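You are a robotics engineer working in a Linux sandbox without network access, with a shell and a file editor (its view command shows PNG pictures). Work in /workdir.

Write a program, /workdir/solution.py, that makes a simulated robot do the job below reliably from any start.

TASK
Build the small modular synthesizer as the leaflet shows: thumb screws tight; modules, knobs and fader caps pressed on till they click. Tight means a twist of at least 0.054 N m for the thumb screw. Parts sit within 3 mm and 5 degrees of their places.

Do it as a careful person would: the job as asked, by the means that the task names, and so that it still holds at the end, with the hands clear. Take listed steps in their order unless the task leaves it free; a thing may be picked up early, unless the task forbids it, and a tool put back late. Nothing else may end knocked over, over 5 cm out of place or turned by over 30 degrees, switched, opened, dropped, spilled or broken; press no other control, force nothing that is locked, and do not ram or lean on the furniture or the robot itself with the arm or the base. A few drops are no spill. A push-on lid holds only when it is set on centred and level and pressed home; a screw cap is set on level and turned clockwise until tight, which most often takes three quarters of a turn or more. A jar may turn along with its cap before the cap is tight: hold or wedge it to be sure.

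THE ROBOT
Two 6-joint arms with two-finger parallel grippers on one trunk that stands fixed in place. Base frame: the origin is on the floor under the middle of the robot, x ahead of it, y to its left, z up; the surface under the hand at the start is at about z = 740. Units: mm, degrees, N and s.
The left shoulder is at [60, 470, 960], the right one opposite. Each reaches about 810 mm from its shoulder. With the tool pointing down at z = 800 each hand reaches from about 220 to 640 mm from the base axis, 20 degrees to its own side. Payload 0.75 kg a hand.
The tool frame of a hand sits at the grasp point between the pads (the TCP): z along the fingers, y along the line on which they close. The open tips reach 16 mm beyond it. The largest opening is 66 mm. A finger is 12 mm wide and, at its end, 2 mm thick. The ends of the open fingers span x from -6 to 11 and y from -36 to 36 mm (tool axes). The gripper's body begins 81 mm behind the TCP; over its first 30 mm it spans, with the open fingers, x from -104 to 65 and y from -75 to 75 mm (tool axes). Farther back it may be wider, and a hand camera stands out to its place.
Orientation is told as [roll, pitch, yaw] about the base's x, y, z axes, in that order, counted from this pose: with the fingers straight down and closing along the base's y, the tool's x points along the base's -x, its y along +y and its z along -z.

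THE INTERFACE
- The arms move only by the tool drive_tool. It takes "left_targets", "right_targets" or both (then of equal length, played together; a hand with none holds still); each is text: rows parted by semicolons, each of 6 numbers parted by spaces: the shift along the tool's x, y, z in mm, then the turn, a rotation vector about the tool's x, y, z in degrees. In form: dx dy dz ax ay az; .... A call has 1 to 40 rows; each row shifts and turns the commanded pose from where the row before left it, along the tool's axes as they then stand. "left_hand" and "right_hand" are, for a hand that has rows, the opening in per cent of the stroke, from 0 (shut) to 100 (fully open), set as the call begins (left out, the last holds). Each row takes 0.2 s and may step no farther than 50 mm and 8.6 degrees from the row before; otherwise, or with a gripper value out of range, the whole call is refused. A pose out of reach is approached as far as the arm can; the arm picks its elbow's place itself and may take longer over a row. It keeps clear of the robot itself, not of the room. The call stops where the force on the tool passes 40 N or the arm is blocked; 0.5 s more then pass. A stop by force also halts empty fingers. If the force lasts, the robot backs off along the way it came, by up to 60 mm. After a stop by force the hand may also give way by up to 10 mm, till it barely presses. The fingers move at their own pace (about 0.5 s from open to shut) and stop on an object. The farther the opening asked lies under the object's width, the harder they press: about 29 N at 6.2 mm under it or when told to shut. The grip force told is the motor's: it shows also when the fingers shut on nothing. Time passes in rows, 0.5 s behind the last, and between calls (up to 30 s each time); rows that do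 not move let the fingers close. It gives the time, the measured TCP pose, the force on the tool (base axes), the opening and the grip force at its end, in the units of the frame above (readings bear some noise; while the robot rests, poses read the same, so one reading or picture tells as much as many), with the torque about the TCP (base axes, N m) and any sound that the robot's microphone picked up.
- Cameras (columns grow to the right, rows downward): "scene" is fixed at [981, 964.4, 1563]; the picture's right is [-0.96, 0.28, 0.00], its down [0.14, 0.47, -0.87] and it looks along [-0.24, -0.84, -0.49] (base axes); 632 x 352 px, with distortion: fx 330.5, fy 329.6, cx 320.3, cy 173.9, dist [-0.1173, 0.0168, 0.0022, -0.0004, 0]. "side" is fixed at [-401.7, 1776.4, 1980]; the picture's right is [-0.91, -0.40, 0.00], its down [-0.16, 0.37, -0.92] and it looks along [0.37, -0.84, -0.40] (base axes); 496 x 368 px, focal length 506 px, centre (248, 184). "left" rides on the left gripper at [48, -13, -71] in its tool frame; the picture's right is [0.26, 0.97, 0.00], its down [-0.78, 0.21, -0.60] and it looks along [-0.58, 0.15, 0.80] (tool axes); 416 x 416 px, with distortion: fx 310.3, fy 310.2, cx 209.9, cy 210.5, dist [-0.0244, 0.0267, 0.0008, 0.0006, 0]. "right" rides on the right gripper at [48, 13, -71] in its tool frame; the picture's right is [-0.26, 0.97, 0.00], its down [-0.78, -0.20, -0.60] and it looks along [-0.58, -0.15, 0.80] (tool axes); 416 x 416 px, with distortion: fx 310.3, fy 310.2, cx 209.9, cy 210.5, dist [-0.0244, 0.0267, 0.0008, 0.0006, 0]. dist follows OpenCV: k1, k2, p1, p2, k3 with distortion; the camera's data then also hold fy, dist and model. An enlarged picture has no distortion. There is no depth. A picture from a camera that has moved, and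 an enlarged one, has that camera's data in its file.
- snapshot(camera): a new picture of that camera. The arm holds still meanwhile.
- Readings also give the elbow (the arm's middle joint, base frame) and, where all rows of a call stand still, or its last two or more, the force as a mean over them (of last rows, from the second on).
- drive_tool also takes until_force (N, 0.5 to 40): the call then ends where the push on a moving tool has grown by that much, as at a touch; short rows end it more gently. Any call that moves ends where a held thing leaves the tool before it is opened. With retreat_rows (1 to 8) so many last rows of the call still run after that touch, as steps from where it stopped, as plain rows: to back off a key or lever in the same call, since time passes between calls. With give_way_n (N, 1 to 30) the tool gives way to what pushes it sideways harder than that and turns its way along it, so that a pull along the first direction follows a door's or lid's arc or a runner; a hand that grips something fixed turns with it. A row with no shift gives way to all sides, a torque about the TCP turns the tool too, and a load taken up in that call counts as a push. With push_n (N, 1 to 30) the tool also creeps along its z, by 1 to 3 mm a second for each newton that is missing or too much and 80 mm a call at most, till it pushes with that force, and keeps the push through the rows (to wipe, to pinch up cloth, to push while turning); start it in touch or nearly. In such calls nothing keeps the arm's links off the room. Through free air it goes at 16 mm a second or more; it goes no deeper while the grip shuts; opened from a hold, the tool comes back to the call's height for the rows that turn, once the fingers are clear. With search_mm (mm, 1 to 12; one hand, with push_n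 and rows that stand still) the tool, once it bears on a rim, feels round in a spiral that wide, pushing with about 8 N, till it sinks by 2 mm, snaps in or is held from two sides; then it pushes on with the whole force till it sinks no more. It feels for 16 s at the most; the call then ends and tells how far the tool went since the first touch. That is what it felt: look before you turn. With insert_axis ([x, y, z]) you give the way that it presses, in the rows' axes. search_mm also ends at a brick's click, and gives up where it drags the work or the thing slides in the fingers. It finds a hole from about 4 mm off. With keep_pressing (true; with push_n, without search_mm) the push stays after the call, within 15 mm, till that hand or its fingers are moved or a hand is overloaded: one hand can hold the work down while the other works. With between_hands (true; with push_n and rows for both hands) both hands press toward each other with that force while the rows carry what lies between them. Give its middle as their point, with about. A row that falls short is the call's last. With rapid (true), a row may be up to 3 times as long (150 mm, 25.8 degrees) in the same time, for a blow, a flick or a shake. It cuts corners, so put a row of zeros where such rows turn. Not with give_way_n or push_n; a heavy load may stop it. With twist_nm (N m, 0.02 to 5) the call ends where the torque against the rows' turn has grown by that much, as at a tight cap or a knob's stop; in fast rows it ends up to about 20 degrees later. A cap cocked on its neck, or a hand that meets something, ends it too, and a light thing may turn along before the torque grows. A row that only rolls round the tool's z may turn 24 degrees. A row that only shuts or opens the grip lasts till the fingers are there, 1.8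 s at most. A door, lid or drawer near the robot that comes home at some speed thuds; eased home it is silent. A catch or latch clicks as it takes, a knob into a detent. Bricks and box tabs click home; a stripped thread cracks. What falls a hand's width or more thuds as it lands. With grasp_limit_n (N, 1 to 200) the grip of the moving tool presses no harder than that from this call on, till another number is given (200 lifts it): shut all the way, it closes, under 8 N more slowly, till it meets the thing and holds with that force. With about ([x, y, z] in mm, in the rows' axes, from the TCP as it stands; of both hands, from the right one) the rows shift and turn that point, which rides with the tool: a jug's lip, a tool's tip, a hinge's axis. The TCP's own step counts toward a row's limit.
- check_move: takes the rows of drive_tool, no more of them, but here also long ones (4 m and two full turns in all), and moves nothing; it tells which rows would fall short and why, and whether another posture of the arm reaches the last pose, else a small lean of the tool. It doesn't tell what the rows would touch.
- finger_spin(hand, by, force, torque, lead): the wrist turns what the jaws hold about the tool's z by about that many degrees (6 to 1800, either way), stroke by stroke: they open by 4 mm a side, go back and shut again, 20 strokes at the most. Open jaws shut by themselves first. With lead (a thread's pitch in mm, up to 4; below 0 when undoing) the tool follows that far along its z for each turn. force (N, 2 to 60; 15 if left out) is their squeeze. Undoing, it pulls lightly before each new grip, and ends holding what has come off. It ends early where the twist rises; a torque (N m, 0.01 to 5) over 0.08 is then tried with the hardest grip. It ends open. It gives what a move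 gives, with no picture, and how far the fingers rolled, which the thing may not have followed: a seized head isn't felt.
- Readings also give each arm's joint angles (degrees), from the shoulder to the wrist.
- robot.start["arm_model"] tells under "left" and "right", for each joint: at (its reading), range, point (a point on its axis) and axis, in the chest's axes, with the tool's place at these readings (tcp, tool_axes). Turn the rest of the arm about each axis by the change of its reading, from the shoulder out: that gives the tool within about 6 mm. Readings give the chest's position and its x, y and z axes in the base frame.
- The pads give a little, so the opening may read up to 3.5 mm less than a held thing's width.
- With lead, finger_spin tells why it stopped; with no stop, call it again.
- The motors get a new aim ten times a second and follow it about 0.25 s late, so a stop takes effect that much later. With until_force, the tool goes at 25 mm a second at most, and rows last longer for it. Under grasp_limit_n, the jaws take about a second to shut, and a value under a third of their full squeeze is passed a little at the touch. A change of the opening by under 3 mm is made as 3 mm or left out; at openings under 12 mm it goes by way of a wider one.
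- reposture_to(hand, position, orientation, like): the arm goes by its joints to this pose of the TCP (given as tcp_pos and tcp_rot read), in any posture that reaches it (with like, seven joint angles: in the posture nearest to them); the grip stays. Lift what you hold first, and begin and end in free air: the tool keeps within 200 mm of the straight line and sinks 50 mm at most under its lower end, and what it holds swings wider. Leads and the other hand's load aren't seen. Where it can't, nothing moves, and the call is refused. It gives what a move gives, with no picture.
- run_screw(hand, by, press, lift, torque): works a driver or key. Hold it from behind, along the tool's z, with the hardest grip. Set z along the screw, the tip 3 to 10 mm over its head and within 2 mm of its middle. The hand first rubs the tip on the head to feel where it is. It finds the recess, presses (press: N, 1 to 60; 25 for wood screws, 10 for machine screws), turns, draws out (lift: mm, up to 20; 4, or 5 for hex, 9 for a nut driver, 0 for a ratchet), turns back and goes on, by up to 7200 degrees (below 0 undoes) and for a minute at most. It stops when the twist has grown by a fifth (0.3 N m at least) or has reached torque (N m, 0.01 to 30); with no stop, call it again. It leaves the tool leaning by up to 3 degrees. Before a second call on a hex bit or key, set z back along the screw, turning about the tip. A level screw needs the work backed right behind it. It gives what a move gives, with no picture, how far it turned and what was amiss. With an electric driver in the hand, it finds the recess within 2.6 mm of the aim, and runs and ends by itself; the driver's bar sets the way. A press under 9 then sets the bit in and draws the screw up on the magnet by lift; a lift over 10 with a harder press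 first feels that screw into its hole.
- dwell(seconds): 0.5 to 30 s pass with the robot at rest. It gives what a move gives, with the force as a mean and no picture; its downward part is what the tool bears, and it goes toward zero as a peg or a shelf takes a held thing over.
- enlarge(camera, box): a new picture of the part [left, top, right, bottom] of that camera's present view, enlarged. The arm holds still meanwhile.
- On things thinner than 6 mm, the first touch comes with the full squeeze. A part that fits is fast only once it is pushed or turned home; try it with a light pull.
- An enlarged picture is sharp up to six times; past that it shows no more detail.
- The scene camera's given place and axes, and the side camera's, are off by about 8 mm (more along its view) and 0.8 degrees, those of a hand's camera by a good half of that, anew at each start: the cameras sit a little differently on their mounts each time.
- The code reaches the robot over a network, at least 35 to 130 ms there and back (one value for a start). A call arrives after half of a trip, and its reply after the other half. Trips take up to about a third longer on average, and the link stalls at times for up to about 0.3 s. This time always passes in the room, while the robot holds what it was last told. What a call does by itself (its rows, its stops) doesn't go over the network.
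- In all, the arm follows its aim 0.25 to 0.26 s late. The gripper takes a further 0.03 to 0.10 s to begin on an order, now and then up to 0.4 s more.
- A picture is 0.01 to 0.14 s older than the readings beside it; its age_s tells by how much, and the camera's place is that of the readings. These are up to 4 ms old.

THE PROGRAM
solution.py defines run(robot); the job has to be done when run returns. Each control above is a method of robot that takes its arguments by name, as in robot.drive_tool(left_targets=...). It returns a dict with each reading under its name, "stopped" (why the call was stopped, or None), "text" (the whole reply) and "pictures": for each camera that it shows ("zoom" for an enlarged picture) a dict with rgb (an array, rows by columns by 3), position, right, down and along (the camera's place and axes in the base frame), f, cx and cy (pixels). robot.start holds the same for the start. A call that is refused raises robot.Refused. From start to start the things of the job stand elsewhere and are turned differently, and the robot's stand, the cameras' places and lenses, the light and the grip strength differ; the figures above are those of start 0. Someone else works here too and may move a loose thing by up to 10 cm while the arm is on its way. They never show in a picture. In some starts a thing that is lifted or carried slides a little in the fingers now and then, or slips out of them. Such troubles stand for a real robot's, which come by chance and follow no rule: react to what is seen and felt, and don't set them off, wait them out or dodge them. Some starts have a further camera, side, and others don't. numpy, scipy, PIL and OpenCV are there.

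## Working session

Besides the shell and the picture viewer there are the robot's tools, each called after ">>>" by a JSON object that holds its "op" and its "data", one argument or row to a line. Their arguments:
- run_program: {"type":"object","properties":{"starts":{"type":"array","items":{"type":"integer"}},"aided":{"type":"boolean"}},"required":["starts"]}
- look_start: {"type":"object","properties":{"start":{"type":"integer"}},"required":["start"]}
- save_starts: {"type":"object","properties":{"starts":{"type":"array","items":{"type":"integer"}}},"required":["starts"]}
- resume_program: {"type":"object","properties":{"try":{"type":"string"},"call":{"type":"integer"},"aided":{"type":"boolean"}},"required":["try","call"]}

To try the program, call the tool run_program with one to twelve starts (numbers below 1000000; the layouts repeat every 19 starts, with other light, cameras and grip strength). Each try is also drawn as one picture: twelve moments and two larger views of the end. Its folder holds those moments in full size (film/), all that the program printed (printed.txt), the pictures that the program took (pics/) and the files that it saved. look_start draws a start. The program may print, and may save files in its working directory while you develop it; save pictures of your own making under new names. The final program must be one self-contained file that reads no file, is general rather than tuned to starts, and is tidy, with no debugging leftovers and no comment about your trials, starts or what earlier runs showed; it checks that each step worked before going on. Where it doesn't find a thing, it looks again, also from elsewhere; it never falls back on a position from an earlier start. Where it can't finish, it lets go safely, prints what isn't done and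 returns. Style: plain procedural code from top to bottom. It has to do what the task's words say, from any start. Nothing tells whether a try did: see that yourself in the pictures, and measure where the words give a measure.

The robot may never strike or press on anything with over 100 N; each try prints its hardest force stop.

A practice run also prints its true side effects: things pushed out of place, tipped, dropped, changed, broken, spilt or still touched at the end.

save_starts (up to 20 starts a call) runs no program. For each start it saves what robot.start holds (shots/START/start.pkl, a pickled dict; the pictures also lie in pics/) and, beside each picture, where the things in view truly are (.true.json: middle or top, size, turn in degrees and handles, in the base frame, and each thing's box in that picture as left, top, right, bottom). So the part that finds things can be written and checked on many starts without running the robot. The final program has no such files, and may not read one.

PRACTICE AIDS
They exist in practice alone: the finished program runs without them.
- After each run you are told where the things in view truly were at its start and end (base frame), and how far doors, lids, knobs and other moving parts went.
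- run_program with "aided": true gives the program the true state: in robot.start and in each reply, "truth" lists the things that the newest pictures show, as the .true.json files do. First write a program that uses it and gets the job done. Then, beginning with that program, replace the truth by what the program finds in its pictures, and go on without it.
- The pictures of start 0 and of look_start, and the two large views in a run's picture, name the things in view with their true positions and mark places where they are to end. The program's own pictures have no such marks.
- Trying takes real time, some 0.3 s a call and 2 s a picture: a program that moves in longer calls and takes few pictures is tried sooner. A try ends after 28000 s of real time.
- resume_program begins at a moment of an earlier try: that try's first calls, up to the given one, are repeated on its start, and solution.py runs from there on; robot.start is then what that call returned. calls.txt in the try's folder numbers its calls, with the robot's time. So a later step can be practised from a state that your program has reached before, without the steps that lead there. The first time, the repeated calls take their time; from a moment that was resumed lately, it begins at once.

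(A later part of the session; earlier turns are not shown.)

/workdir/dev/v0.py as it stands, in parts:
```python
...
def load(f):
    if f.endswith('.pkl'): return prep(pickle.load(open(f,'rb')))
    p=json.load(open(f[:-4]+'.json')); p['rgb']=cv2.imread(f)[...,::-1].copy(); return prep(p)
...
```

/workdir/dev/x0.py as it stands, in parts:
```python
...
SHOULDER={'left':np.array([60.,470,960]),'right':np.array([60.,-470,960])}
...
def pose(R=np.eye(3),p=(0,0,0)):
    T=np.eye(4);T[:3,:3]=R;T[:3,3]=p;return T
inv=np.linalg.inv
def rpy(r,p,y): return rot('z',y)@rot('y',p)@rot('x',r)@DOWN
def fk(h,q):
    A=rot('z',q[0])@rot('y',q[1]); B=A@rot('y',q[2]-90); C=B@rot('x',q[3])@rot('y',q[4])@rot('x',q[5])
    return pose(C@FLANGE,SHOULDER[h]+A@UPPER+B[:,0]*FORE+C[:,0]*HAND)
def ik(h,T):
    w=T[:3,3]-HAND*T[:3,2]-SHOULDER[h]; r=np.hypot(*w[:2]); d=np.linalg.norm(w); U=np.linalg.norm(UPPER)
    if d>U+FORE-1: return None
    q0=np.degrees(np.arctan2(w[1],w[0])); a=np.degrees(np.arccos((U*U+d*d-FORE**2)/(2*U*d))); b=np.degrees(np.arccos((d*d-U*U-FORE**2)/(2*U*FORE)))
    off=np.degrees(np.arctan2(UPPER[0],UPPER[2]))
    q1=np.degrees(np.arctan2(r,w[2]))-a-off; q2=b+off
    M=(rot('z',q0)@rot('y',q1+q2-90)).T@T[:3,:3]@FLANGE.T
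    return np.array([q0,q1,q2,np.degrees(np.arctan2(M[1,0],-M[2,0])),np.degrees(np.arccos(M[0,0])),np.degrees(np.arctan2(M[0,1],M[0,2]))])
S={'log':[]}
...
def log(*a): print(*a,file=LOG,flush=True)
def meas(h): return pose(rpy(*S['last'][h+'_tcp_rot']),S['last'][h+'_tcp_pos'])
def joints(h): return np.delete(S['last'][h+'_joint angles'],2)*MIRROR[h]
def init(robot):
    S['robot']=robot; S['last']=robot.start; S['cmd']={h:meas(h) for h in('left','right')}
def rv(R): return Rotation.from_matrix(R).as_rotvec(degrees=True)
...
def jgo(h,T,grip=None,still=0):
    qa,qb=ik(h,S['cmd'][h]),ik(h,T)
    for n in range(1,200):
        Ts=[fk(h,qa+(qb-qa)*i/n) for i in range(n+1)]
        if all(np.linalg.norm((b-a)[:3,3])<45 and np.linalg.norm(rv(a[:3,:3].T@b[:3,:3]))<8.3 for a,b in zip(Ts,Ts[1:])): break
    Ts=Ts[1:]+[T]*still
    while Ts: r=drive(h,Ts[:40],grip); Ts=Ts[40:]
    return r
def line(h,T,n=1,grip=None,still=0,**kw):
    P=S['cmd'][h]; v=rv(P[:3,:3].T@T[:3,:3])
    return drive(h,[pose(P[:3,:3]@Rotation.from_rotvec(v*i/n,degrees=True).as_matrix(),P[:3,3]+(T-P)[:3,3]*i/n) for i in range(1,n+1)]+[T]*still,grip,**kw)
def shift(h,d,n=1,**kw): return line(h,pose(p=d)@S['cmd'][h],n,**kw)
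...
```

View /workdir/v/a.png

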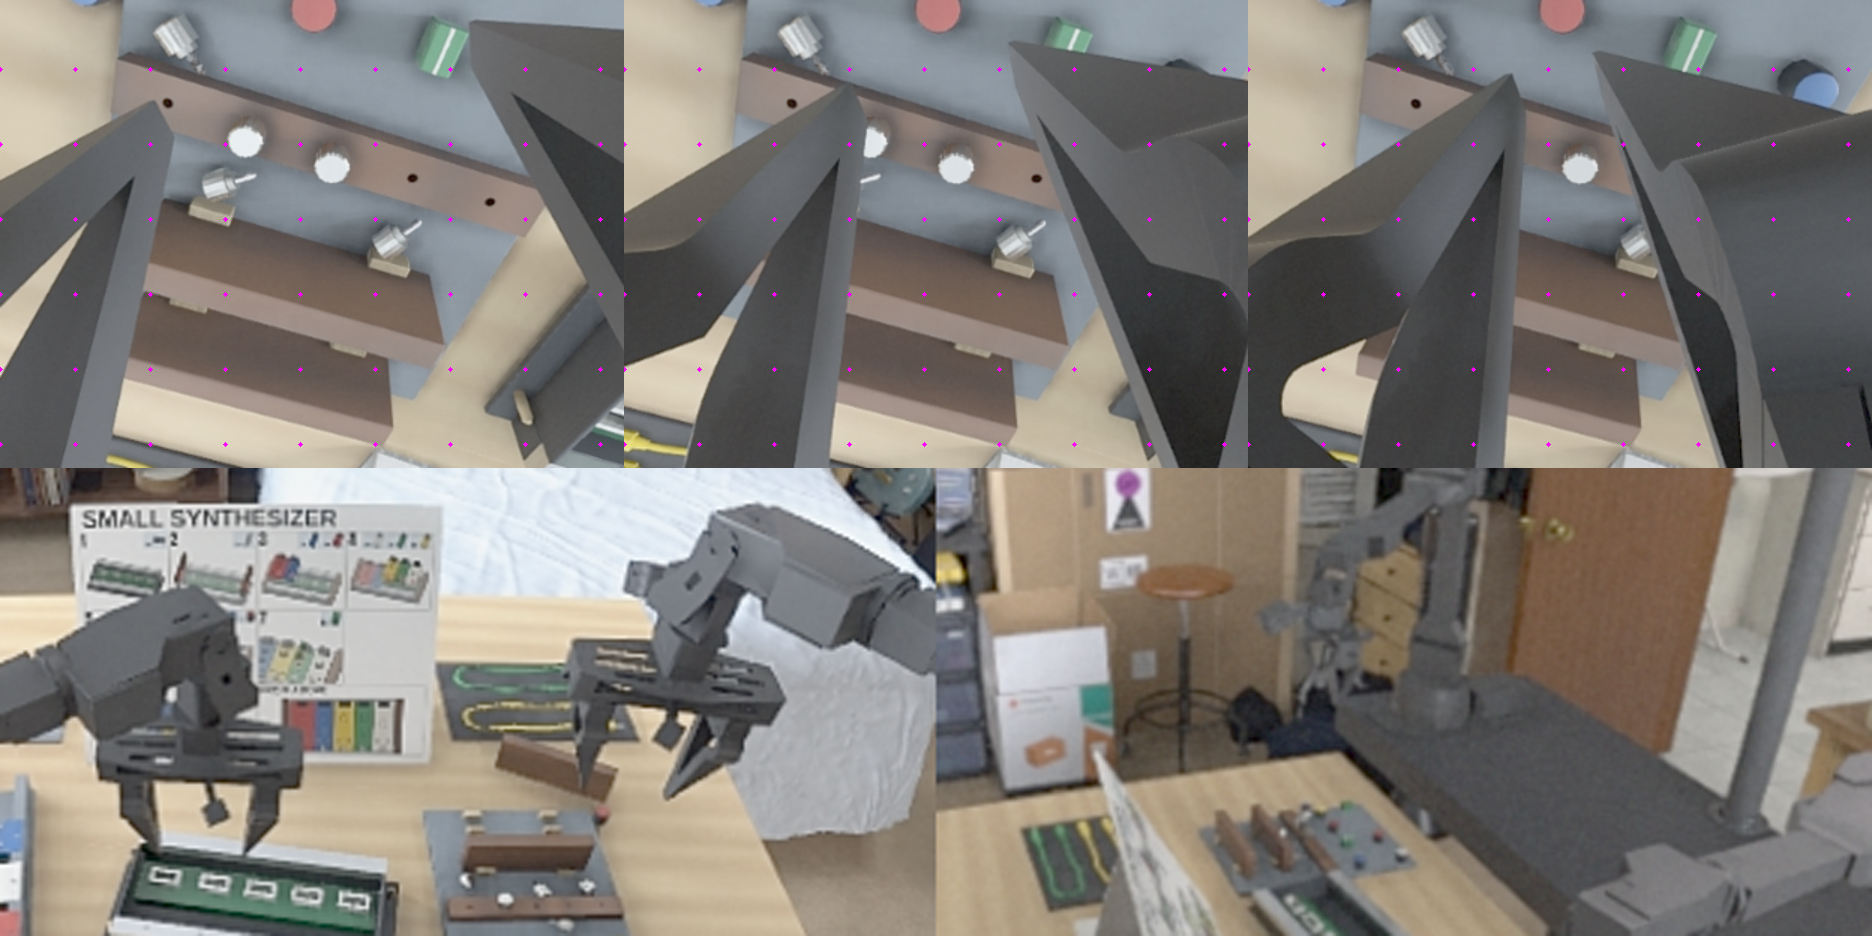

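>>> {"op": "run_program", "data": {
  "starts": [0,3,12],
  "aided": true
}}

```text
start 0: the program ran to its end; ended at 239 s after 161 calls; force stops 0; side effects: none; picture: runs/007_start0/film.png
truly, at the start (base frame, mm): small synthesizer case middle [456.0, 41.0, 762.0], turned -92.0 degrees; walnut cheek middle [438.0, -255.0, 772.0], turned 0.0 degrees; walnut cheek middle [498.0, -255.0, 772.0], turned 0.0 degrees; oscillator module middle [329.0, 330.0, 773.0], turned 0.0 degrees; filter module middle [462.0, 330.0, 773.0], turned 0.0 degrees; envelope module middle [526.0, 330.0, 773.0], turned 0.0 degrees; mixer module middle [260.0, 330.0, 773.0], turned 0.0 degrees; output module middle [398.0, 330.0, 773.0], turned 0.0 degrees; thumb screw middle [408.0, -211.0, 755.0], turned 62.0 degrees; thumb screw middle [352.0, -325.0, 755.0], turned 138.0 degrees; thumb screw middle [375.0, -255.0, 763.0], turned -90.0 degrees; thumb screw middle [375.0, -291.0, 763.0], turned -90.0 degrees; thumb screw middle [406.0, -294.0, 755.0], turned 37.0 degrees; blue topped knob middle [339.0, -368.0, 748.0], turned 80.0 degrees; yellow topped knob middle [320.0, -330.0, 757.0], turned -90.0 degrees; knob board middle [380.0, -255.0, 750.0], turned -90.0 degrees
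truly, at the end (base frame, mm): small synthesizer case middle [456.0, 41.0, 762.0], turned -92.0 degrees; walnut cheek middle [438.0, -255.0, 772.0], turned 0.0 degrees; walnut cheek middle [498.0, -255.0, 772.0], turned 0.0 degrees; oscillator module middle [329.0, 330.0, 773.0], turned 0.0 degrees; filter module middle [462.0, 330.0, 773.0], turned 0.0 degrees; envelope module middle [526.0, 330.0, 773.0], turned 0.0 degrees; mixer module middle [260.0, 330.0, 773.0], turned 0.0 degrees; output module middle [398.0, 330.0, 773.0], turned 0.0 degrees; thumb screw middle [408.0, -211.0, 755.0], turned 62.0 degrees; thumb screw middle [352.0, -325.0, 755.0], turned 138.0 degrees; thumb screw middle [375.0, -255.0, 763.0], turned -90.0 degrees; thumb screw middle [375.0, -291.0, 763.0], turned -90.0 degrees; thumb screw middle [406.0, -294.0, 755.0], turned 37.0 degrees; red topped knob middle [265.0, -230.0, 757.0], turned -90.0 degrees; red topped knob middle [320.0, -280.0, 757.0], turned -90.0 degrees; blue topped knob middle [339.0, -368.0, 748.0], turned 80.0 degrees

start 3: the program crashed; ended at 146 s after 107 calls; force stops 0; side effects: none; picture: runs/007_start3/film.png
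truly, at the start (base frame, mm): small synthesizer case middle [426.0, -7.0, 762.0], turned -100.0 degrees; walnut cheek middle [488.0, -305.0, 772.0], turned 0.0 degrees; walnut cheek middle [631.0, -373.0, 763.0], turned -26.0 degrees; oscillator module middle [377.0, 292.0, 773.0], turned 7.0 degrees; filter module middle [509.0, 308.0, 773.0], turned 7.0 degrees; envelope module middle [629.0, 380.0, 761.0], turned -11.0 degrees; mixer module middle [309.0, 283.0, 773.0], turned 7.0 degrees; output module middle [446.0, 300.0, 773.0], turned 7.0 degrees; thumb screw middle [457.0, -239.0, 756.0], turned 158.0 degrees; thumb screw middle [425.0, -269.0, 763.0], turned -90.0 degrees; thumb screw middle [452.0, -315.0, 756.0], turned 55.0 degrees; thumb screw middle [457.0, -366.0, 756.0], turned 74.0 degrees; thumb screw middle [403.0, -328.0, 756.0], turned 87.0 degrees; red topped knob middle [565.0, -418.0, 748.0], turned 101.0 degrees; red topped knob middle [370.0, -330.0, 757.0], turned -90.0 degrees; blue topped knob middle [315.0, -380.0, 757.0], turned -90.0 degrees
truly, at the end (base frame, mm): small synthesizer case middle [426.0, -7.0, 762.0], turned -100.0 degrees; walnut cheek middle [488.0, -305.0, 772.0], turned 0.0 degrees; walnut cheek middle [631.0, -373.0, 763.0], turned -26.0 degrees; oscillator module middle [377.0, 292.0, 773.0], turned 7.0 degrees; filter module middle [509.0, 308.0, 773.0], turned 7.0 degrees; envelope module middle [629.0, 380.0, 761.0], turned -11.0 degrees; mixer module middle [309.0, 283.0, 773.0], turned 7.0 degrees; output module middle [446.0, 300.0, 773.0], turned 7.0 degrees; thumb screw middle [457.0, -239.0, 756.0], turned 158.0 degrees; thumb screw middle [425.0, -269.0, 763.0], turned -90.0 degrees; thumb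 screw middle [452.0, -315.0, 756.0], turned 55.0 degrees; thumb screw middle [457.0, -366.0, 756.0], turned 74.0 degrees; thumb screw middle [403.0, -328.0, 756.0], turned 87.0 degrees; red topped knob middle [565.0, -418.0, 748.0], turned 101.0 degrees; red topped knob middle [370.0, -330.0, 757.0], turned -90.0 degrees; blue topped knob middle [315.0, -380.0, 757.0], turned -90.0 degrees
Traceback (most recent call last):
  File "solution.py", line 97, in run
    log('dither',k,nn,rep); dither(h,pose(p=rng.normal(size=3)*2)@T,D*k,nn,rep); snap(h,tag='dith')
                            ~~~~~~^^^^^^^^^^^^^^^^^^^^^^^^^^^^^^^^^^^^^^^^^^^^^
  File "solution.py", line 73, in dither
    return drive(h,Ts+[T])
  File "solution.py", line 41, in drive
    r=S['robot'].drive_tool(**a,**kw); S['last']=r; S['cmd'][h]=P; M=meas(h)
Refused: row 2 steps farther than a row can; nothing moved

start 12: the program crashed; ended at 156 s after 107 calls; force stops 0; side effects: none; picture: runs/007_start12/film.png
truly, at the start (base frame, mm): small synthesizer case middle [450.0, 23.0, 762.0], turned -82.0 degrees; walnut cheek middle [438.0, -255.0, 772.0], turned 0.0 degrees; walnut cheek middle [591.0, -272.0, 763.0], turned -152.0 degrees; oscillator module middle [333.0, 362.0, 773.0], turned -8.0 degrees; filter module middle [465.0, 343.0, 773.0], turned -8.0 degrees; envelope module middle [528.0, 334.0, 773.0], turned -8.0 degrees; mixer module middle [265.0, 372.0, 773.0], turned -8.0 degrees; output module middle [402.0, 352.0, 773.0], turned -8.0 degrees; green fader cap middle [475.0, -373.0, 749.0], turned -84.0 degrees; knob board middle [380.0, -255.0, 750.0], turned -90.0 degrees; yellow plug middle [671.0, -416.0, 751.0], turned 0.0 degrees; yellow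 patch lead middle [691.0, -310.0, 748.0]; yellow plug middle [711.0, -416.0, 751.0], turned 0.0 degrees; module holder middle [399.0, 352.0, 757.0], turned -8.0 degrees; black cable mat middle [730.0, -335.0, 742.0], turned -90.0 degrees; synthesizer leaflet middle [724.0, 28.0, 873.0], turned -87.0 degrees
truly, at the end (base frame, mm): small synthesizer case middle [450.0, 23.0, 762.0], turned -82.0 degrees; walnut cheek middle [438.0, -255.0, 772.0], turned 0.0 degrees; walnut cheek middle [591.0, -272.0, 763.0], turned -152.0 degrees; oscillator module middle [333.0, 362.0, 773.0], turned -8.0 degrees; filter module middle [465.0, 343.0, 773.0], turned -8.0 degrees; envelope module middle [528.0, 334.0, 773.0], turned -8.0 degrees; mixer module middle [265.0, 372.0, 773.0], turned -8.0 degrees; output module middle [402.0, 352.0, 773.0], turned -8.0 degrees; thumb screw middle [397.0, -190.0, 756.0], turned 176.0 degrees; thumb screw middle [397.0, -254.0, 756.0], turned 168.0 degrees; thumb screw middle [408.0, -340.0, 756.0], turned -101.0 degrees; thumb screw middle [375.0, -291.0, 763.0], turned -90.0 degrees; thumb screw middle [375.0, -327.0, 763.0], turned -90.0 degrees; red topped knob middle [285.0, -231.0, 757.0], turned 120.0 degrees; red topped knob middle [345.0, -280.0, 757.0], turned -178.0 degrees; blue topped knob middle [271.0, -272.0, 757.0], turned 105.0 degrees
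Traceback (most recent call last):
  File "solution.py", line 97, in run
    log('dither',k,nn,rep); dither(h,pose(p=rng.normal(size=3)*2)@T,D*k,nn,rep); snap(h,tag='dith')
                            ~~~~~~^^^^^^^^^^^^^^^^^^^^^^^^^^^^^^^^^^^^^^^^^^^^^
  File "solution.py", line 73, in dither
    return drive(h,Ts+[T])
  File "solution.py", line 41, in drive
    r=S['robot'].drive_tool(**a,**kw); S['last']=r; S['cmd'][h]=P; M=meas(h)
Refused: row 2 steps farther than a row can; nothing moved
```

```bash
cd /workdir
python3 - <<'E'
import re,collections
R=collections.defaultdict(list)
for s in (0,3,12):
    L=open(f'runs/007_start{s}/log.txt').read().split('\n')
    for i,l in enumerate(L):
        if l.startswith('dither') and 'err' in L[i+1]:
            e=re.search(r'err \[(.*?)\] dq \[(.*?)\]',L[i+1]); R[l].append(','.join(e.group(1).split()))
        elif l.startswith('t=') and not re.search(r'w [\d.]+ [\d.]+\s*$',l): print(s,l[:60],l[-200:])
for k,v in R.items(): print(k,' | '.join(v))
E
python3 -c "
import cv2,numpy as np
ims=[cv2.resize(cv2.imread('runs/007_start%d/p%03d.png'%(s,i)),(520,520),interpolation=cv2.INTER_CUBIC) for s in (0,3) for i in range(3)]
cv2.imwrite('v/a.png',(255*(np.vstack([np.hstack(ims[:3]),np.hstack(ims[3:])])/255.)**.6).astype(np.uint8))"
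```

```text
dither 1.5 8 1 1.7,0.2,-1.3 | -0.9,-0.7,-1.1 | -0.7,1.8,-2. | -2.2,-1.1,-3.4 | -0.6,0.3,-2.9 | -0.4,0.1,-1.2 | -1.1,0.3,-1.4 | 2.1,-0.9,-0.6 | 1.,0.4,0.5 | -1.1,0.,-0.3
dither 3 8 1 -0.8,-1.2,-0.4 | -0.2,0.1,0.8 | -1.,1.6,-2.5 | -1.4,-1.6,-0.3 | -0.,-1.2,-0.3 | -1.3,0.9,-1.5 | -1.9,-2.5,-2.5 | 1.4,-0.8,-0.7 | 0.9,-0.2,0.1 | -1.6,0.3,-3.5
dither 5 8 1 -0.4,-0.4,0.5 | 0.2,0.2,0.1 | -0.9,0.8,-1.8 | -3.5,-0.5,-3.5 | 0.5,0.1,-1.2 | -1.3,1.1,-2. | 2.4,-1.3,-1.3 | 1.4,0.3,-0.2
dither 3 4 1 1.6,-0.9,-0.4 | 1.,-0.6,-0.1 | -0.1,0.9,-2.8 | -1.7,-1.3,-4. | -1.9,-0.9,-2.6 | -2.3,0.6,-1.9 | 2.2,-0.7,-0.3 | 0.2,0.,-1.3
dither 3 14 1 0.8,-0.7,-0.8 | 0.7,-0.2,0.5 | -0.9,-0.1,-1.9 | -1.7,-0.8,-2.6 | -1.3,-0.6,-1.6 | -0.8,0.4,-2.3 | 2.,-1.4,-0.4 | 0.4,-0.5,0.5
dither 2 6 2 1.2,0.6,-0.3 | 0.1,-0.7,-0.1 | -0.9,1.2,-2.6 | -1.6,-0.,-3.4 | -0.4,-1.2,-0.6 | -2.4,0.6,-2.2 | 2.1,-1.,-1. | 0.8,-0.8,-0.7
```

View /workdir/v/a.png

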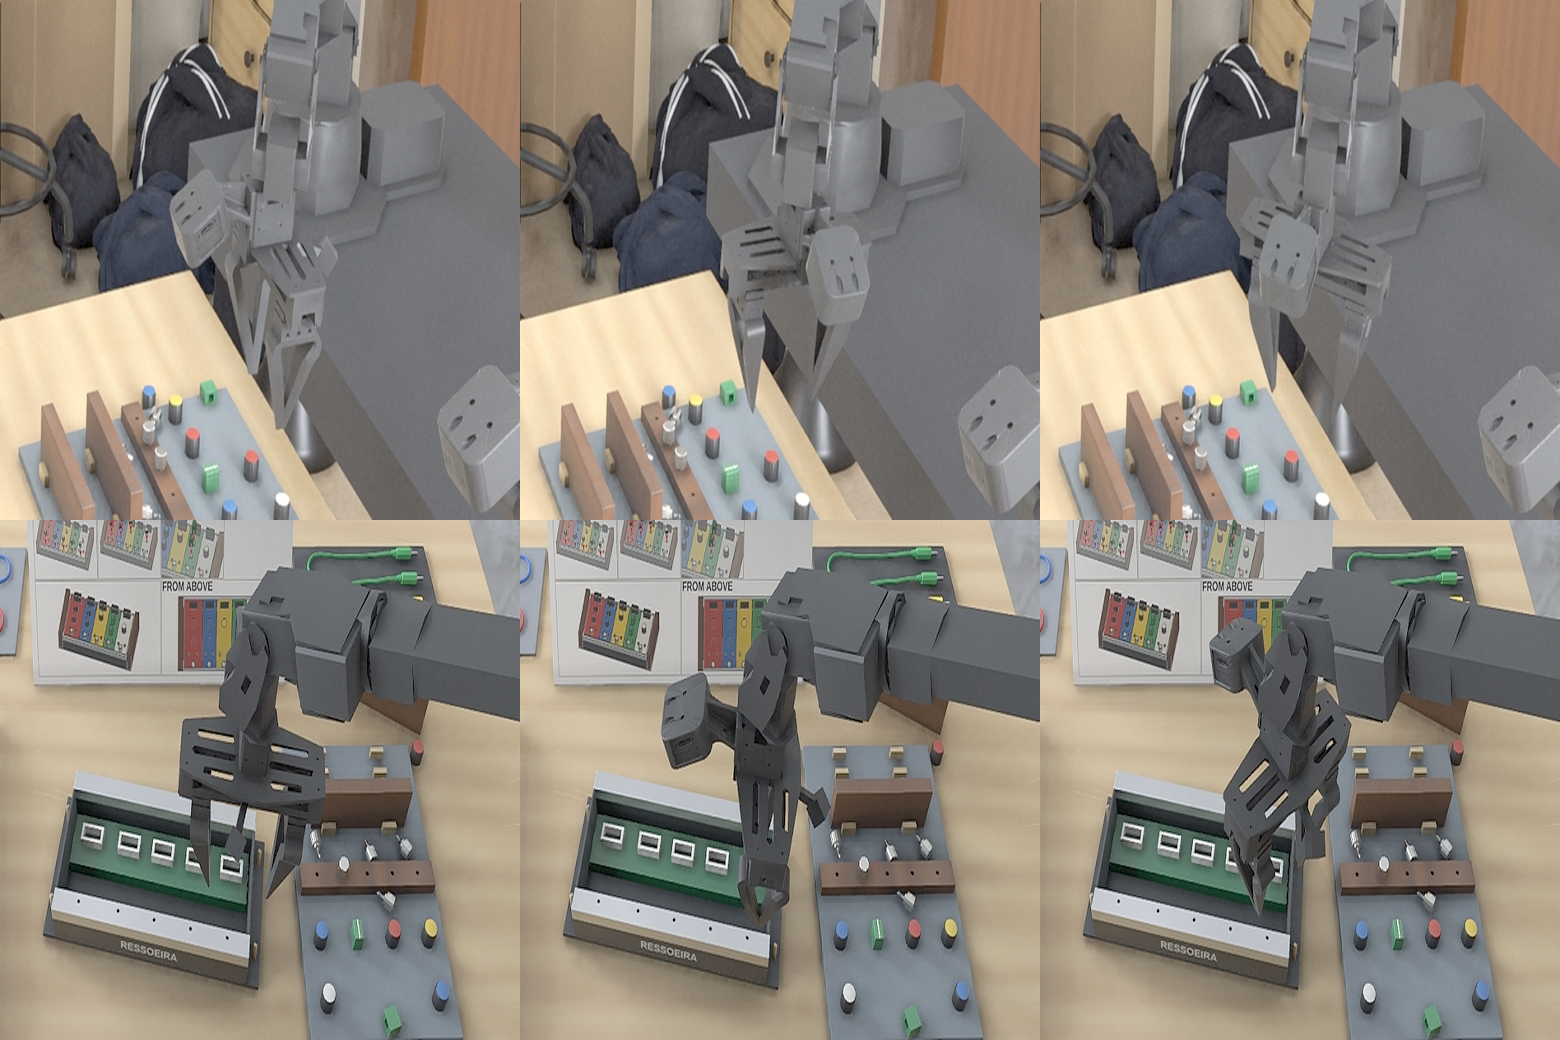

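```bash
cd /workdir
cat dev/x0.py > solution.py; cat >> solution.py <<'E'
def qbest(h):
    q=joints(h); M=meas(h); T=fk(h,q); J=np.array([np.r_[(fk(h,q+e*.01)-T)[:3,3],rv(fk(h,q+e*.01)[:3,:3]@T[:3,:3].T)]*100 for e in np.eye(6)]).T
    r=np.r_[(M-T)[:3,3],rv(M[:3,:3]@T[:3,:3].T)]; W=1/np.array([.08]*3+[.04]*3)**2
    return q+np.linalg.solve((J.T*W)@J+np.eye(6)/.035**2,J.T@(W*r))
def both(Q):
    a={}
    for h,qs in Q.items():
        rows=[];P=S['cmd'][h]
        for q in qs:
            T=fk(h,q); D=inv(P)@T; rows.append(np.r_[D[:3,3],rv(D[:3,:3])]); P=T
        a[h+'_targets']='; '.join(' '.join('%.4f'%v for v in r) for r in rows); S['cmd'][h]=P
    S['last']=S['robot'].drive_tool(**a)
def run(robot):
    init(robot); rng=np.random.default_rng(int(robot.start['left_tcp_pos'][0]*10)); data=[]
    D=np.array([.35,.8,.6,.3,.3,.3])
    for k,(x,y,p) in enumerate(((430,170,0),(560,220,-30),(330,330,0))):
        jgo('left',pose(rpy(0,p,-30),[x,y,870])); jgo('right',pose(rpy(0,p,30),[x,-y,870]))
        both({h:[qbest(h)] for h in SHOULDER})
        for i in range(36):
            q={h:qbest(h) for h in SHOULDER}; A={h:D*rng.uniform(.5,3,6)*rng.choice([-1,1],6)*(1 if i%3 else np.r_[0,0,0,1,1,1]) for h in SHOULDER}
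            both({h:[q[h]+A[h]]*2+[q[h]+np.sign(A[h])*np.maximum(abs(A[h])-D,0)*.8] for h in SHOULDER})
            for h in SHOULDER: data.append((k,h,q[h],A[h],qbest(h),ik(h,S['cmd'][h]),S['last'][h+'_ft_force'],S['last'][h+'_moment'],joints(h)))
    pickle.dump(data,open('data.pkl','wb'))
    h='right'; jgo(h,pose(rpy(0,0,30),[270,-20,800]),grip=0)
    shift(h,[0,0,-60],6,until_force=8)
    shift(h,[0,0,0],3); shift(h,[0,0,-5],1); shift(h,[0,0,-5],1);shift(h,[0,0,-5],1); shift(h,[0,0,40],3)
    shift(h,[0,0,0],8,push_n=12); shift(h,[0,0,0],3); shift(h,[0,0,40],3)
E
```

```text
(no output)
```

>>> {"op": "run_program", "data": {
  "starts": [0,7]
}}

```text
start 0: the program ran to its end; ended at 162 s after 127 calls; force stops 0; side effects: none; picture: runs/008_start0/film.png
truly, at the start (base frame, mm): small synthesizer case middle [456.0, 41.0, 762.0], turned -92.0 degrees; walnut cheek middle [438.0, -255.0, 772.0], turned 0.0 degrees; walnut cheek middle [498.0, -255.0, 772.0], turned 0.0 degrees; oscillator module middle [329.0, 330.0, 773.0], turned 0.0 degrees; filter module middle [462.0, 330.0, 773.0], turned 0.0 degrees; envelope module middle [526.0, 330.0, 773.0], turned 0.0 degrees; mixer module middle [260.0, 330.0, 773.0], turned 0.0 degrees; output module middle [398.0, 330.0, 773.0], turned 0.0 degrees; thumb screw middle [408.0, -211.0, 755.0], turned 62.0 degrees; thumb screw middle [352.0, -325.0, 755.0], turned 138.0 degrees; thumb screw middle [375.0, -255.0, 763.0], turned -90.0 degrees; thumb screw middle [375.0, -291.0, 763.0], turned -90.0 degrees; thumb screw middle [406.0, -294.0, 755.0], turned 37.0 degrees; blue topped knob middle [339.0, -368.0, 748.0], turned 80.0 degrees; yellow topped knob middle [320.0, -330.0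, 757.0], turned -90.0 degrees; knob board middle [380.0, -255.0, 750.0], turned -90.0 degrees
truly, at the end (base frame, mm): small synthesizer case middle [456.0, 41.0, 762.0], turned -92.0 degrees; walnut cheek middle [438.0, -255.0, 772.0], turned 0.0 degrees; walnut cheek middle [498.0, -255.0, 772.0], turned 0.0 degrees; oscillator module middle [328.0, 331.0, 773.0], turned 0.0 degrees; filter module middle [461.0, 331.0, 773.0], turned 0.0 degrees; envelope module middle [525.0, 330.0, 773.0], turned 0.0 degrees; mixer module middle [259.0, 331.0, 773.0], turned 0.0 degrees; output module middle [397.0, 331.0, 773.0], turned 0.0 degrees; module holder middle [394.0, 331.0, 757.0], turned 0.0 degrees; knob board middle [380.0, -255.0, 750.0], turned -90.0 degrees; synthesizer leaflet middle [707.0, 42.0, 873.0], turned -97.0 degrees

start 7: the program ran to its end; ended at 154 s after 127 calls; force stops 0; side effects: none; picture: runs/008_start7/film.png
truly, at the start (base frame, mm): small synthesizer case middle [433.0, 38.0, 762.0], turned -81.0 degrees; walnut cheek middle [438.0, -255.0, 772.0], turned 0.0 degrees; walnut cheek middle [598.0, -295.0, 751.0], turned 0.0 degrees; oscillator module middle [337.0, 329.0, 773.0], turned 5.0 degrees; filter module middle [470.0, 340.0, 773.0], turned 5.0 degrees; envelope module middle [592.0, 367.0, 763.0], turned 155.0 degrees; mixer module middle [269.0, 324.0, 773.0], turned 5.0 degrees; output module middle [406.0, 335.0, 773.0], turned 5.0 degrees; thumb screw middle [405.0, -305.0, 755.0], turned -3.0 degrees; thumb screw middle [375.0, -219.0, 763.0], turned -90.0 degrees; thumb screw middle [375.0, -255.0, 763.0], turned -90.0 degrees; thumb screw middle [375.0, -291.0, 763.0], turned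 -90.0 degrees; thumb screw middle [348.0, -172.0, 755.0], turned 146.0 degrees; red topped knob middle [320.0, -280.0, 757.0], turned -90.0 degrees; blue topped knob middle [244.0, -374.0, 748.0], turned 176.0 degrees; blue topped knob middle [320.0, -180.0, 757.0], turned -90.0 degrees
truly, at the end (base frame, mm): small synthesizer case middle [433.0, 38.0, 762.0], turned -81.0 degrees; walnut cheek middle [421.0, -263.0, 772.0], turned -2.0 degrees; walnut cheek middle [598.0, -295.0, 751.0], turned 0.0 degrees; oscillator module middle [337.0, 329.0, 773.0], turned 5.0 degrees; filter module middle [470.0, 340.0, 773.0], turned 5.0 degrees; envelope module middle [592.0, 367.0, 763.0], turned 155.0 degrees; mixer module middle [269.0, 324.0, 773.0], turned 5.0 degrees; output module middle [406.0, 335.0, 773.0], turned 5.0 degrees; red topped knob middle [305.0, -283.0, 757.0], turned -92.0 degrees; blue topped knob middle [307.0, -184.0, 757.0], turned -92.0 degrees; yellow topped knob middle [303.0, -334.0, 757.0], turned -92.0 degrees; green fader cap middle [306.0, -234.0, 757.0], turned -92.0 degrees; module holder middle [403.0, 335.0, 757.0], turned 5.0 degrees; knob board middle [364.0, -261.0, 750.0], turned -92.0 degrees; red patch lead middle [692.0, 380.0, 748.0]; red plug middle [671.0, 486.0, 751.0], turned 0.0 degrees
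```

```bash
cd /workdir; tail -10 runs/008_start0/log.txt | sed 's/  */ /g' | cut -c1-330; python3 -c "import matplotlib" ; python3 - <<'E'
import pickle,numpy as np,cv2
D=np.array([.35,.8,.6,.3,.3,.3]); W=np.full((4*240,6*300,3),255,np.uint8)
for r,(s,h) in enumerate([(0,'left'),(0,'right'),(7,'left'),(7,'right')]):
    d=[x for x in pickle.load(open(f'runs/008_start{s}/data.pkl','rb')) if x[1]==h]
    for j in range(6):
        o=np.array([j*300+150,r*240+120]); sc=48/D[j]
        for k in range(-3,4): cv2.line(W,tuple(o+[k*48,-110]),tuple(o+[k*48,110]),(220,)*3); 
        for k in range(-2,3): cv2.line(W,tuple(o+[-144,k*48]),tuple(o+[144,k*48]),(220,)*3)
        for x in d: cv2.circle(W,tuple((o+sc*np.array([x[3][j],-(x[4]-x[2])[j]])).astype(int)),2,[(0,0,255),(0,150,0),(255,0,0)][x[0]],-1)
cv2.imwrite('v/a.png',W)
E
```

```text
t=149.3 real 2.27 r cmd [270. -20. 800.] err [ 0.8 0.5 -0.4] dq [ 0.07 0.31 -0.52 -0.38 0.43 -0.14] F [-4.9, -9.0, 1.9] w 0.0 23.1 
t=152.4 real 3.07 r cmd [270. -20. 740.] err [ 2.4 1.9 15.5] dq [ 0.01 -1.45 -0.69 -0.51 2.06 -0.09] F [1.4, 2.6, 2.7] w 0.0 22.4 stopped in row 6 (right hand): the force on the tool changed by as much as was asked; the commanded pose now lies on the row's line, as far along as the tool got stopped in row 6 (right hand): the for
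t=153.6 real 1.80 r cmd [270. -20. 740.] err [ 2.4 1.9 15.5] dq [ 0.01 -1.45 -0.69 -0.51 2.06 -0.09] F [0.5, 3.1, 0.7] w 0.0 22.4 
t=154.4 real 0.99 r cmd [270. -20. 735.] err [ 2.4 1.9 20.5] dq [-0.02 -2.09 -0.55 -0.41 2.51 -0.18] F [-2.9, -5.9, 6.7] w 0.0 22.4 
t=155.2 real 0.96 r cmd [270. -20. 730.] err [ 2.5 2. 25.4] dq [-0.01 -2.73 -0.4 -0.48 2.92 -0.22] F [-2.1, -5.6, 15.9] w 0.0 22.7 
t=156.0 real 1.06 r cmd [270. -20. 725.] err [ 2.6 2.1 30.4] dq [-0.01 -3.34 -0.34 -0.48 3.46 -0.23] F [-7.3, -15.8, 23.4] w 0.0 23.1 
t=157.2 real 1.51 r cmd [270. -20. 765.] err [ 1.2 -0.6 5. ] dq [-0.01 -0.15 -0.85 -0.42 1.73 -0.29] F [1.9, 3.5, -6.5] w 0.0 22.7 
t=159.4 real 2.52 r cmd [270. -20. 765.] err [ 2.9 3. -9.4] dq [-0.02 1.45 -0.74 -0.42 -1.2 -0.17] F [-7.3, -15.8, 21.3] w 0.0 22.9 
t=160.7 real 1.50 r cmd [270. -20. 765.] err [ 2.9 3. -9.4] dq [-0.02 1.45 -0.74 -0.42 -1.2 -0.17] F [-6.5, -15.8, 21.2] w 0.0 22.5 
t=161.9 real 1.78 r cmd [270. -20. 805.] err [ 1.5 -0. -33.4] dq [-0.04 3.9 -0.11 -0.36 -3.34 -0.24] F [2.8, 7.9, -5.9] w 0.0 22.9 Traceback (most recent call last):
  File "<string>", line 1, in <module>
    import matplotlib
ModuleNotFoundError: No module named 'matplotlib'
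```

View /workdir/v/a.png

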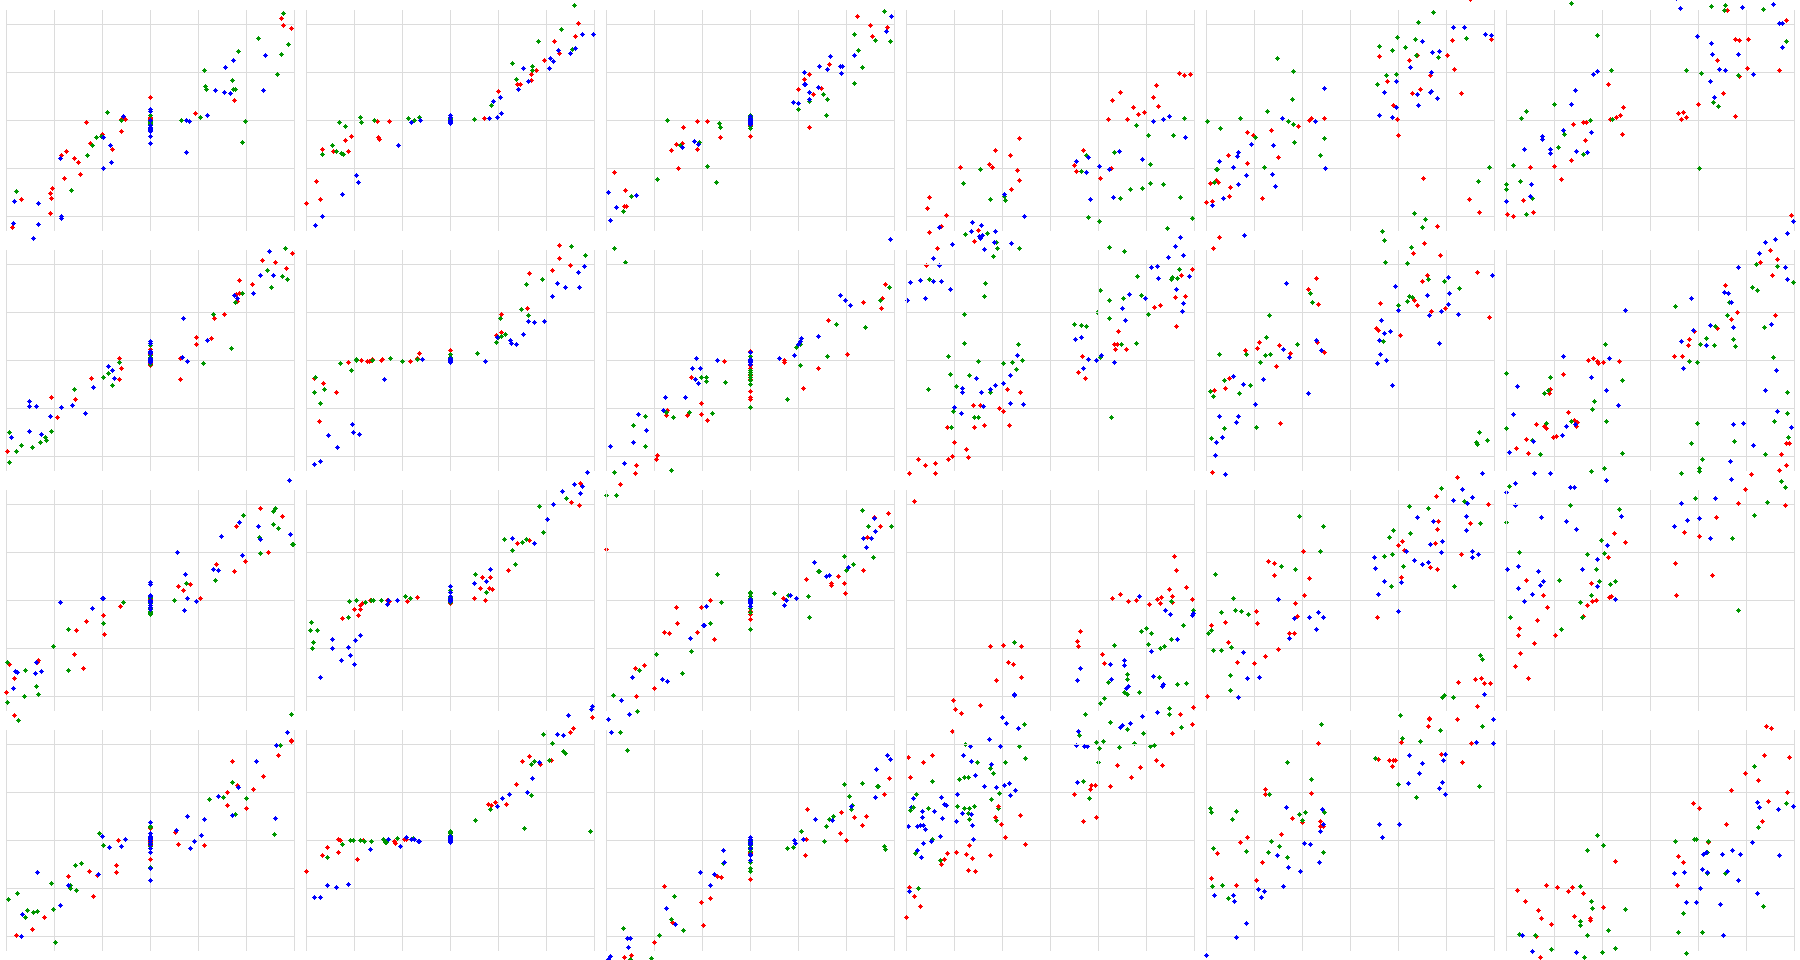

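```bash
cd /workdir
cat > dev/t3.py <<'E'
import os; os.chdir('/tmp'); exec(open('/workdir/dev/x0.py').read()); os.chdir('/workdir')
W=np.full((4*240,6*300,3),255,np.uint8)
np.set_printoptions(precision=2,suppress=True,linewidth=200)
for r,(s,h) in enumerate([(0,'left'),(0,'right')]):
    d=[x for x in pickle.load(open(f'runs/008_start{s}/data.pkl','rb')) if x[1]==h]
    tau=[];err=[]
    for x in d:
        q=x[4];T=fk(h,q); J=np.array([np.r_[(fk(h,q+e*.01)-T)[:3,3]*.0573,rv(fk(h,q+e*.01)[:3,:3]@T[:3,:3].T)]*100 for e in np.eye(6)])
        tau.append(J@np.r_[x[6],x[7]]); err.append(q-x[5])
    tau=np.array(tau);err=np.array(err)
    print(tau.std(0))
    if r==1:
        for x,e in list(zip(d,err))[:12]: print(x[3],x[4]-x[2],e)
    for j in range(6):
      for m in range(2):
        o=np.array([j*300+150,(r*2+m)*240+120])
        for k in range(-2,3): cv2.line(W,tuple(o+[k*50,-110]),tuple(o+[k*50,110]),(220,)*3); cv2.line(W,tuple(o+[-144,k*50]),tuple(o+[144,k*50]),(220,)*3)
        for i,x in enumerate(d): cv2.circle(W,tuple((o+np.array([tau[i,j]/abs(tau[:,j]).max()*140 if m else i*2.6-140,-np.clip(err[i,j],-1.15,1.15)*100])).astype(int)),2,[(0,0,255),(0,150,0),(255,0,0)][x[0] if m else int(np.sign(x[3][j])+1)],-1)
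cv2.imwrite('v/a.png',W)
E
python3 dev/t3.py
```

```text
[0.27 0.69 1.47 0.13 0.77 0.05]
[0.25 0.67 1.62 0.1  0.92 0.04]
[ 0.    0.   -0.   -0.88  0.46 -0.19] [ 0.01  0.02 -0.47 -0.71  0.73 -0.01] [ 0.01  0.02 -0.47 -0.24  0.59 -0.01]
[ 0.34  0.85 -0.32  0.69 -0.16 -0.71] [ 0.12  0.45 -0.02  0.34  0.04 -0.41] [ 0.12  0.41 -0.02  0.03  0.04 -0.08]
[ 0.63  0.77  0.43  0.42  0.16 -0.65] [ 0.48  0.4  -0.    0.1   0.2  -0.43] [ 0.25  0.4  -0.    0.    0.2  -0.15]
[ 0.   -0.    0.   -0.61 -0.44  0.89] [ 0.07 -0.02 -0.01 -0.6  -0.39  0.9 ] [ 0.07 -0.02 -0.01 -0.36 -0.29  0.43]
[-0.54 -1.13  1.42 -0.29  0.6  -0.54] [-0.29  0.    0.72 -0.32  0.32 -0.09] [-0.13  0.27  0.06 -0.32  0.09  0.1 ]
[-0.72 -1.14  1.66 -0.48  0.19  0.69] [-0.27 -0.01  0.77 -0.28  0.35  0.61] [ 0.02  0.27 -0.08 -0.14  0.35  0.29]
[ 0.    0.   -0.   -0.82  0.4  -0.47] [ 0.04  0.02 -0.24 -0.62  0.66 -0.38] [ 0.04  0.02 -0.24 -0.21  0.59 -0.24]
[-0.43  1.29 -1.42 -0.6  -0.76  0.75] [-0.13  0.86 -1.31 -0.52 -0.12  0.68] [-0.07  0.48 -0.66 -0.28  0.25  0.32]
[ 0.65 -1.34 -0.61 -0.32 -0.78 -0.83] [ 0.48 -0.02 -0.55 -0.3  -0.13 -0.56] [ 0.24  0.41 -0.54 -0.29  0.26 -0.13]
[-0.   -0.   -0.   -0.72 -0.21  0.51] [-0.04 -0.   -0.07 -0.65  0.11  0.25] [-0.04 -0.   -0.07 -0.32  0.11  0.09]
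[ 0.34 -2.1   0.85  0.4  -0.85 -0.76] [ 0.16 -0.39 -0.1   0.1  -0.19 -0.58] [ 0.16  0.65 -0.3   0.01  0.25 -0.22]
[ 0.22 -0.54 -0.53  0.43 -0.57 -0.59] [ 0.01  0.02 -0.76  0.18  0.11 -0.48] [ 0.01  0.02 -0.76  0.08  0.33 -0.25]
```

View /workdir/v/a.png

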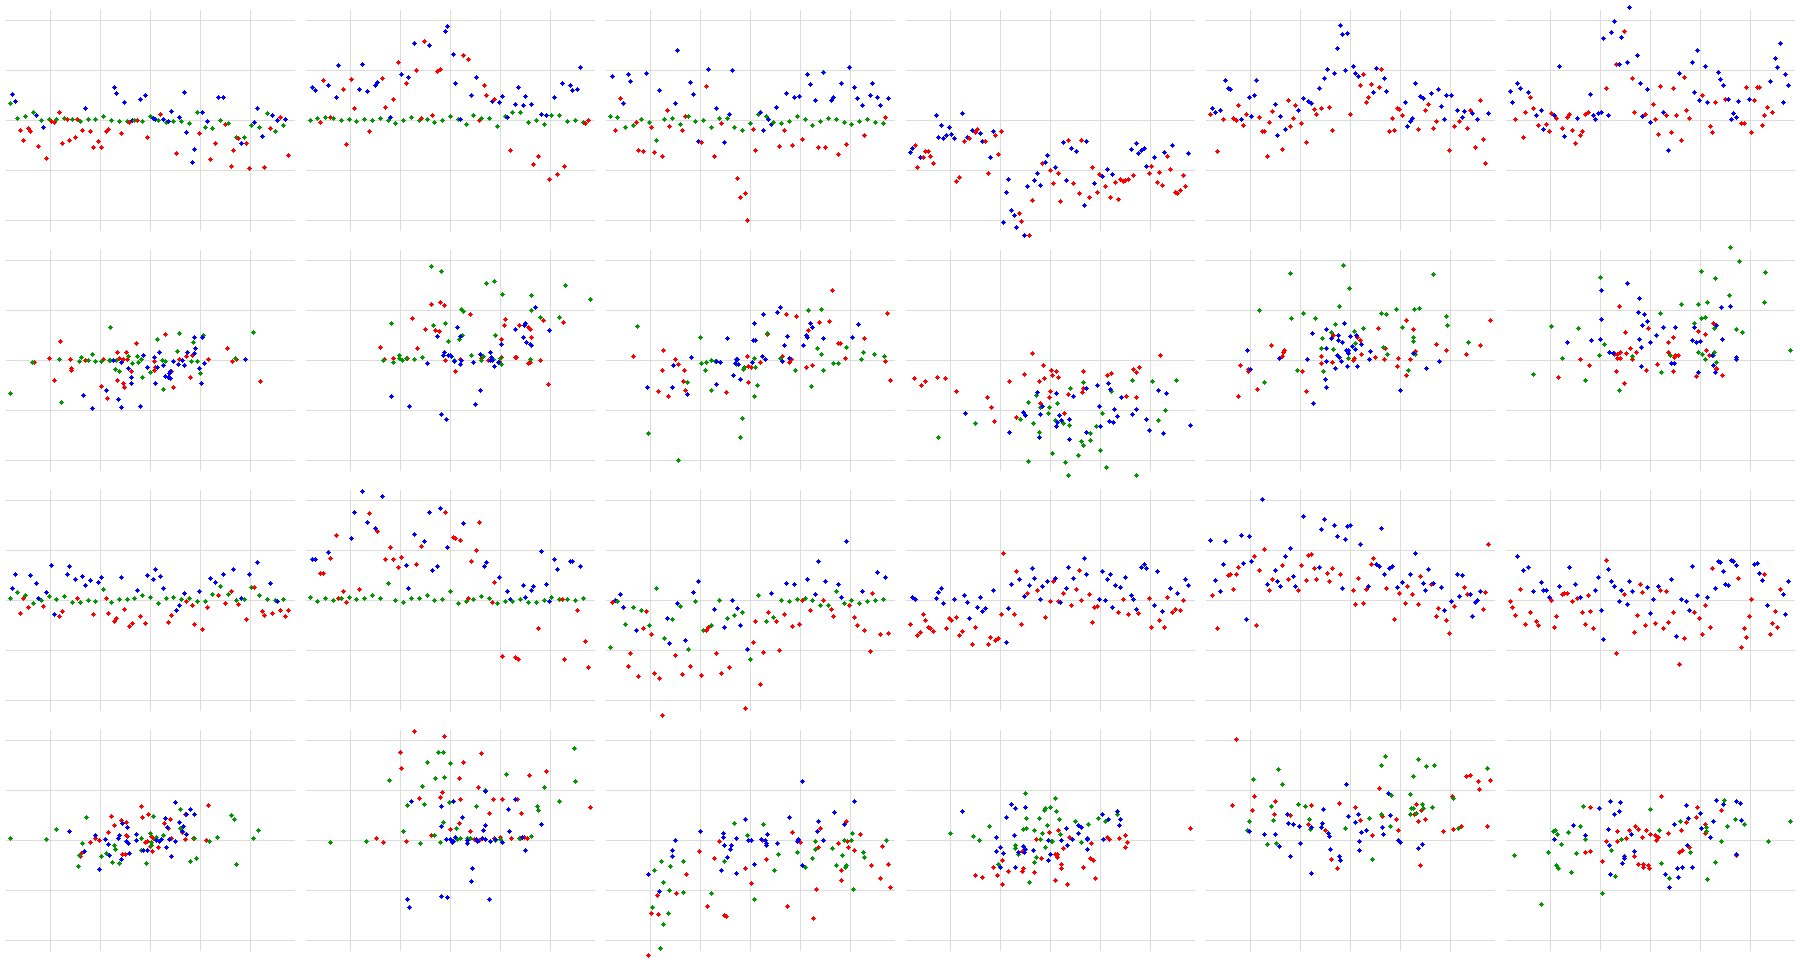

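```bash
cd /workdir; python3 - <<'E'
s=open('solution.py').read(); i=s.index('def qbest'); j=s.index('def run')
open('dev/x0.py','a').write(s[i:j])
open('solution.py','w').write(s[:j]+'''def run(robot):
    init(robot); rng=np.random.default_rng(1); np.set_printoptions(precision=2,suppress=True,linewidth=200)
    jgo('left',pose(rpy(0,0,-30),[430,170,900])); jgo('right',pose(rpy(0,-30,30),[560,-220,900]))
    Q={h:ik(h,S['cmd'][h]) for h in SHOULDER}
    def do(tag,offs):
        both({h:[Q[h]+o for o in offs] for h in SHOULDER})
        log(tag,*[' '.join('%4d'%v for v in 100*(qbest(h)-Q[h]))+' | '+' '.join('%4.1f'%v for v in (meas(h)-fk(h,Q[h]))[:3,3])+' ||' for h in SHOULDER])
    B=np.array([1,2.5,1.8,1,1,1]); o=B*0
    do('h',[o]);do('h',[o])
    for i in range(4): do('A',[-B,-B,o,o])
    do('h',[o]);do('h',[o]);do('H',[o]*25)
    for i in range(4): do('B',[B,B,o,o])
    do('h',[o]);do('h',[o]);do('H',[o]*25)
    for i in range(3): do('A',[-B,-B,o,o])
    for i in range(12):
        w=np.r_[0,0,0,rng.choice([-.4,-.2,0,.2,.4])*np.ones(3)]; do('%4d'%(w[3]*100),[w]*(1 if i<6 else 3))
    for i in range(3): do('R',[B*rng.normal(size=6)*.3 for k in range(30)]+[-B,-B,o,o]);
    for i in range(2): do('A',[-B,-B,o,o])
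''')
E
```

```text
(no output)
```

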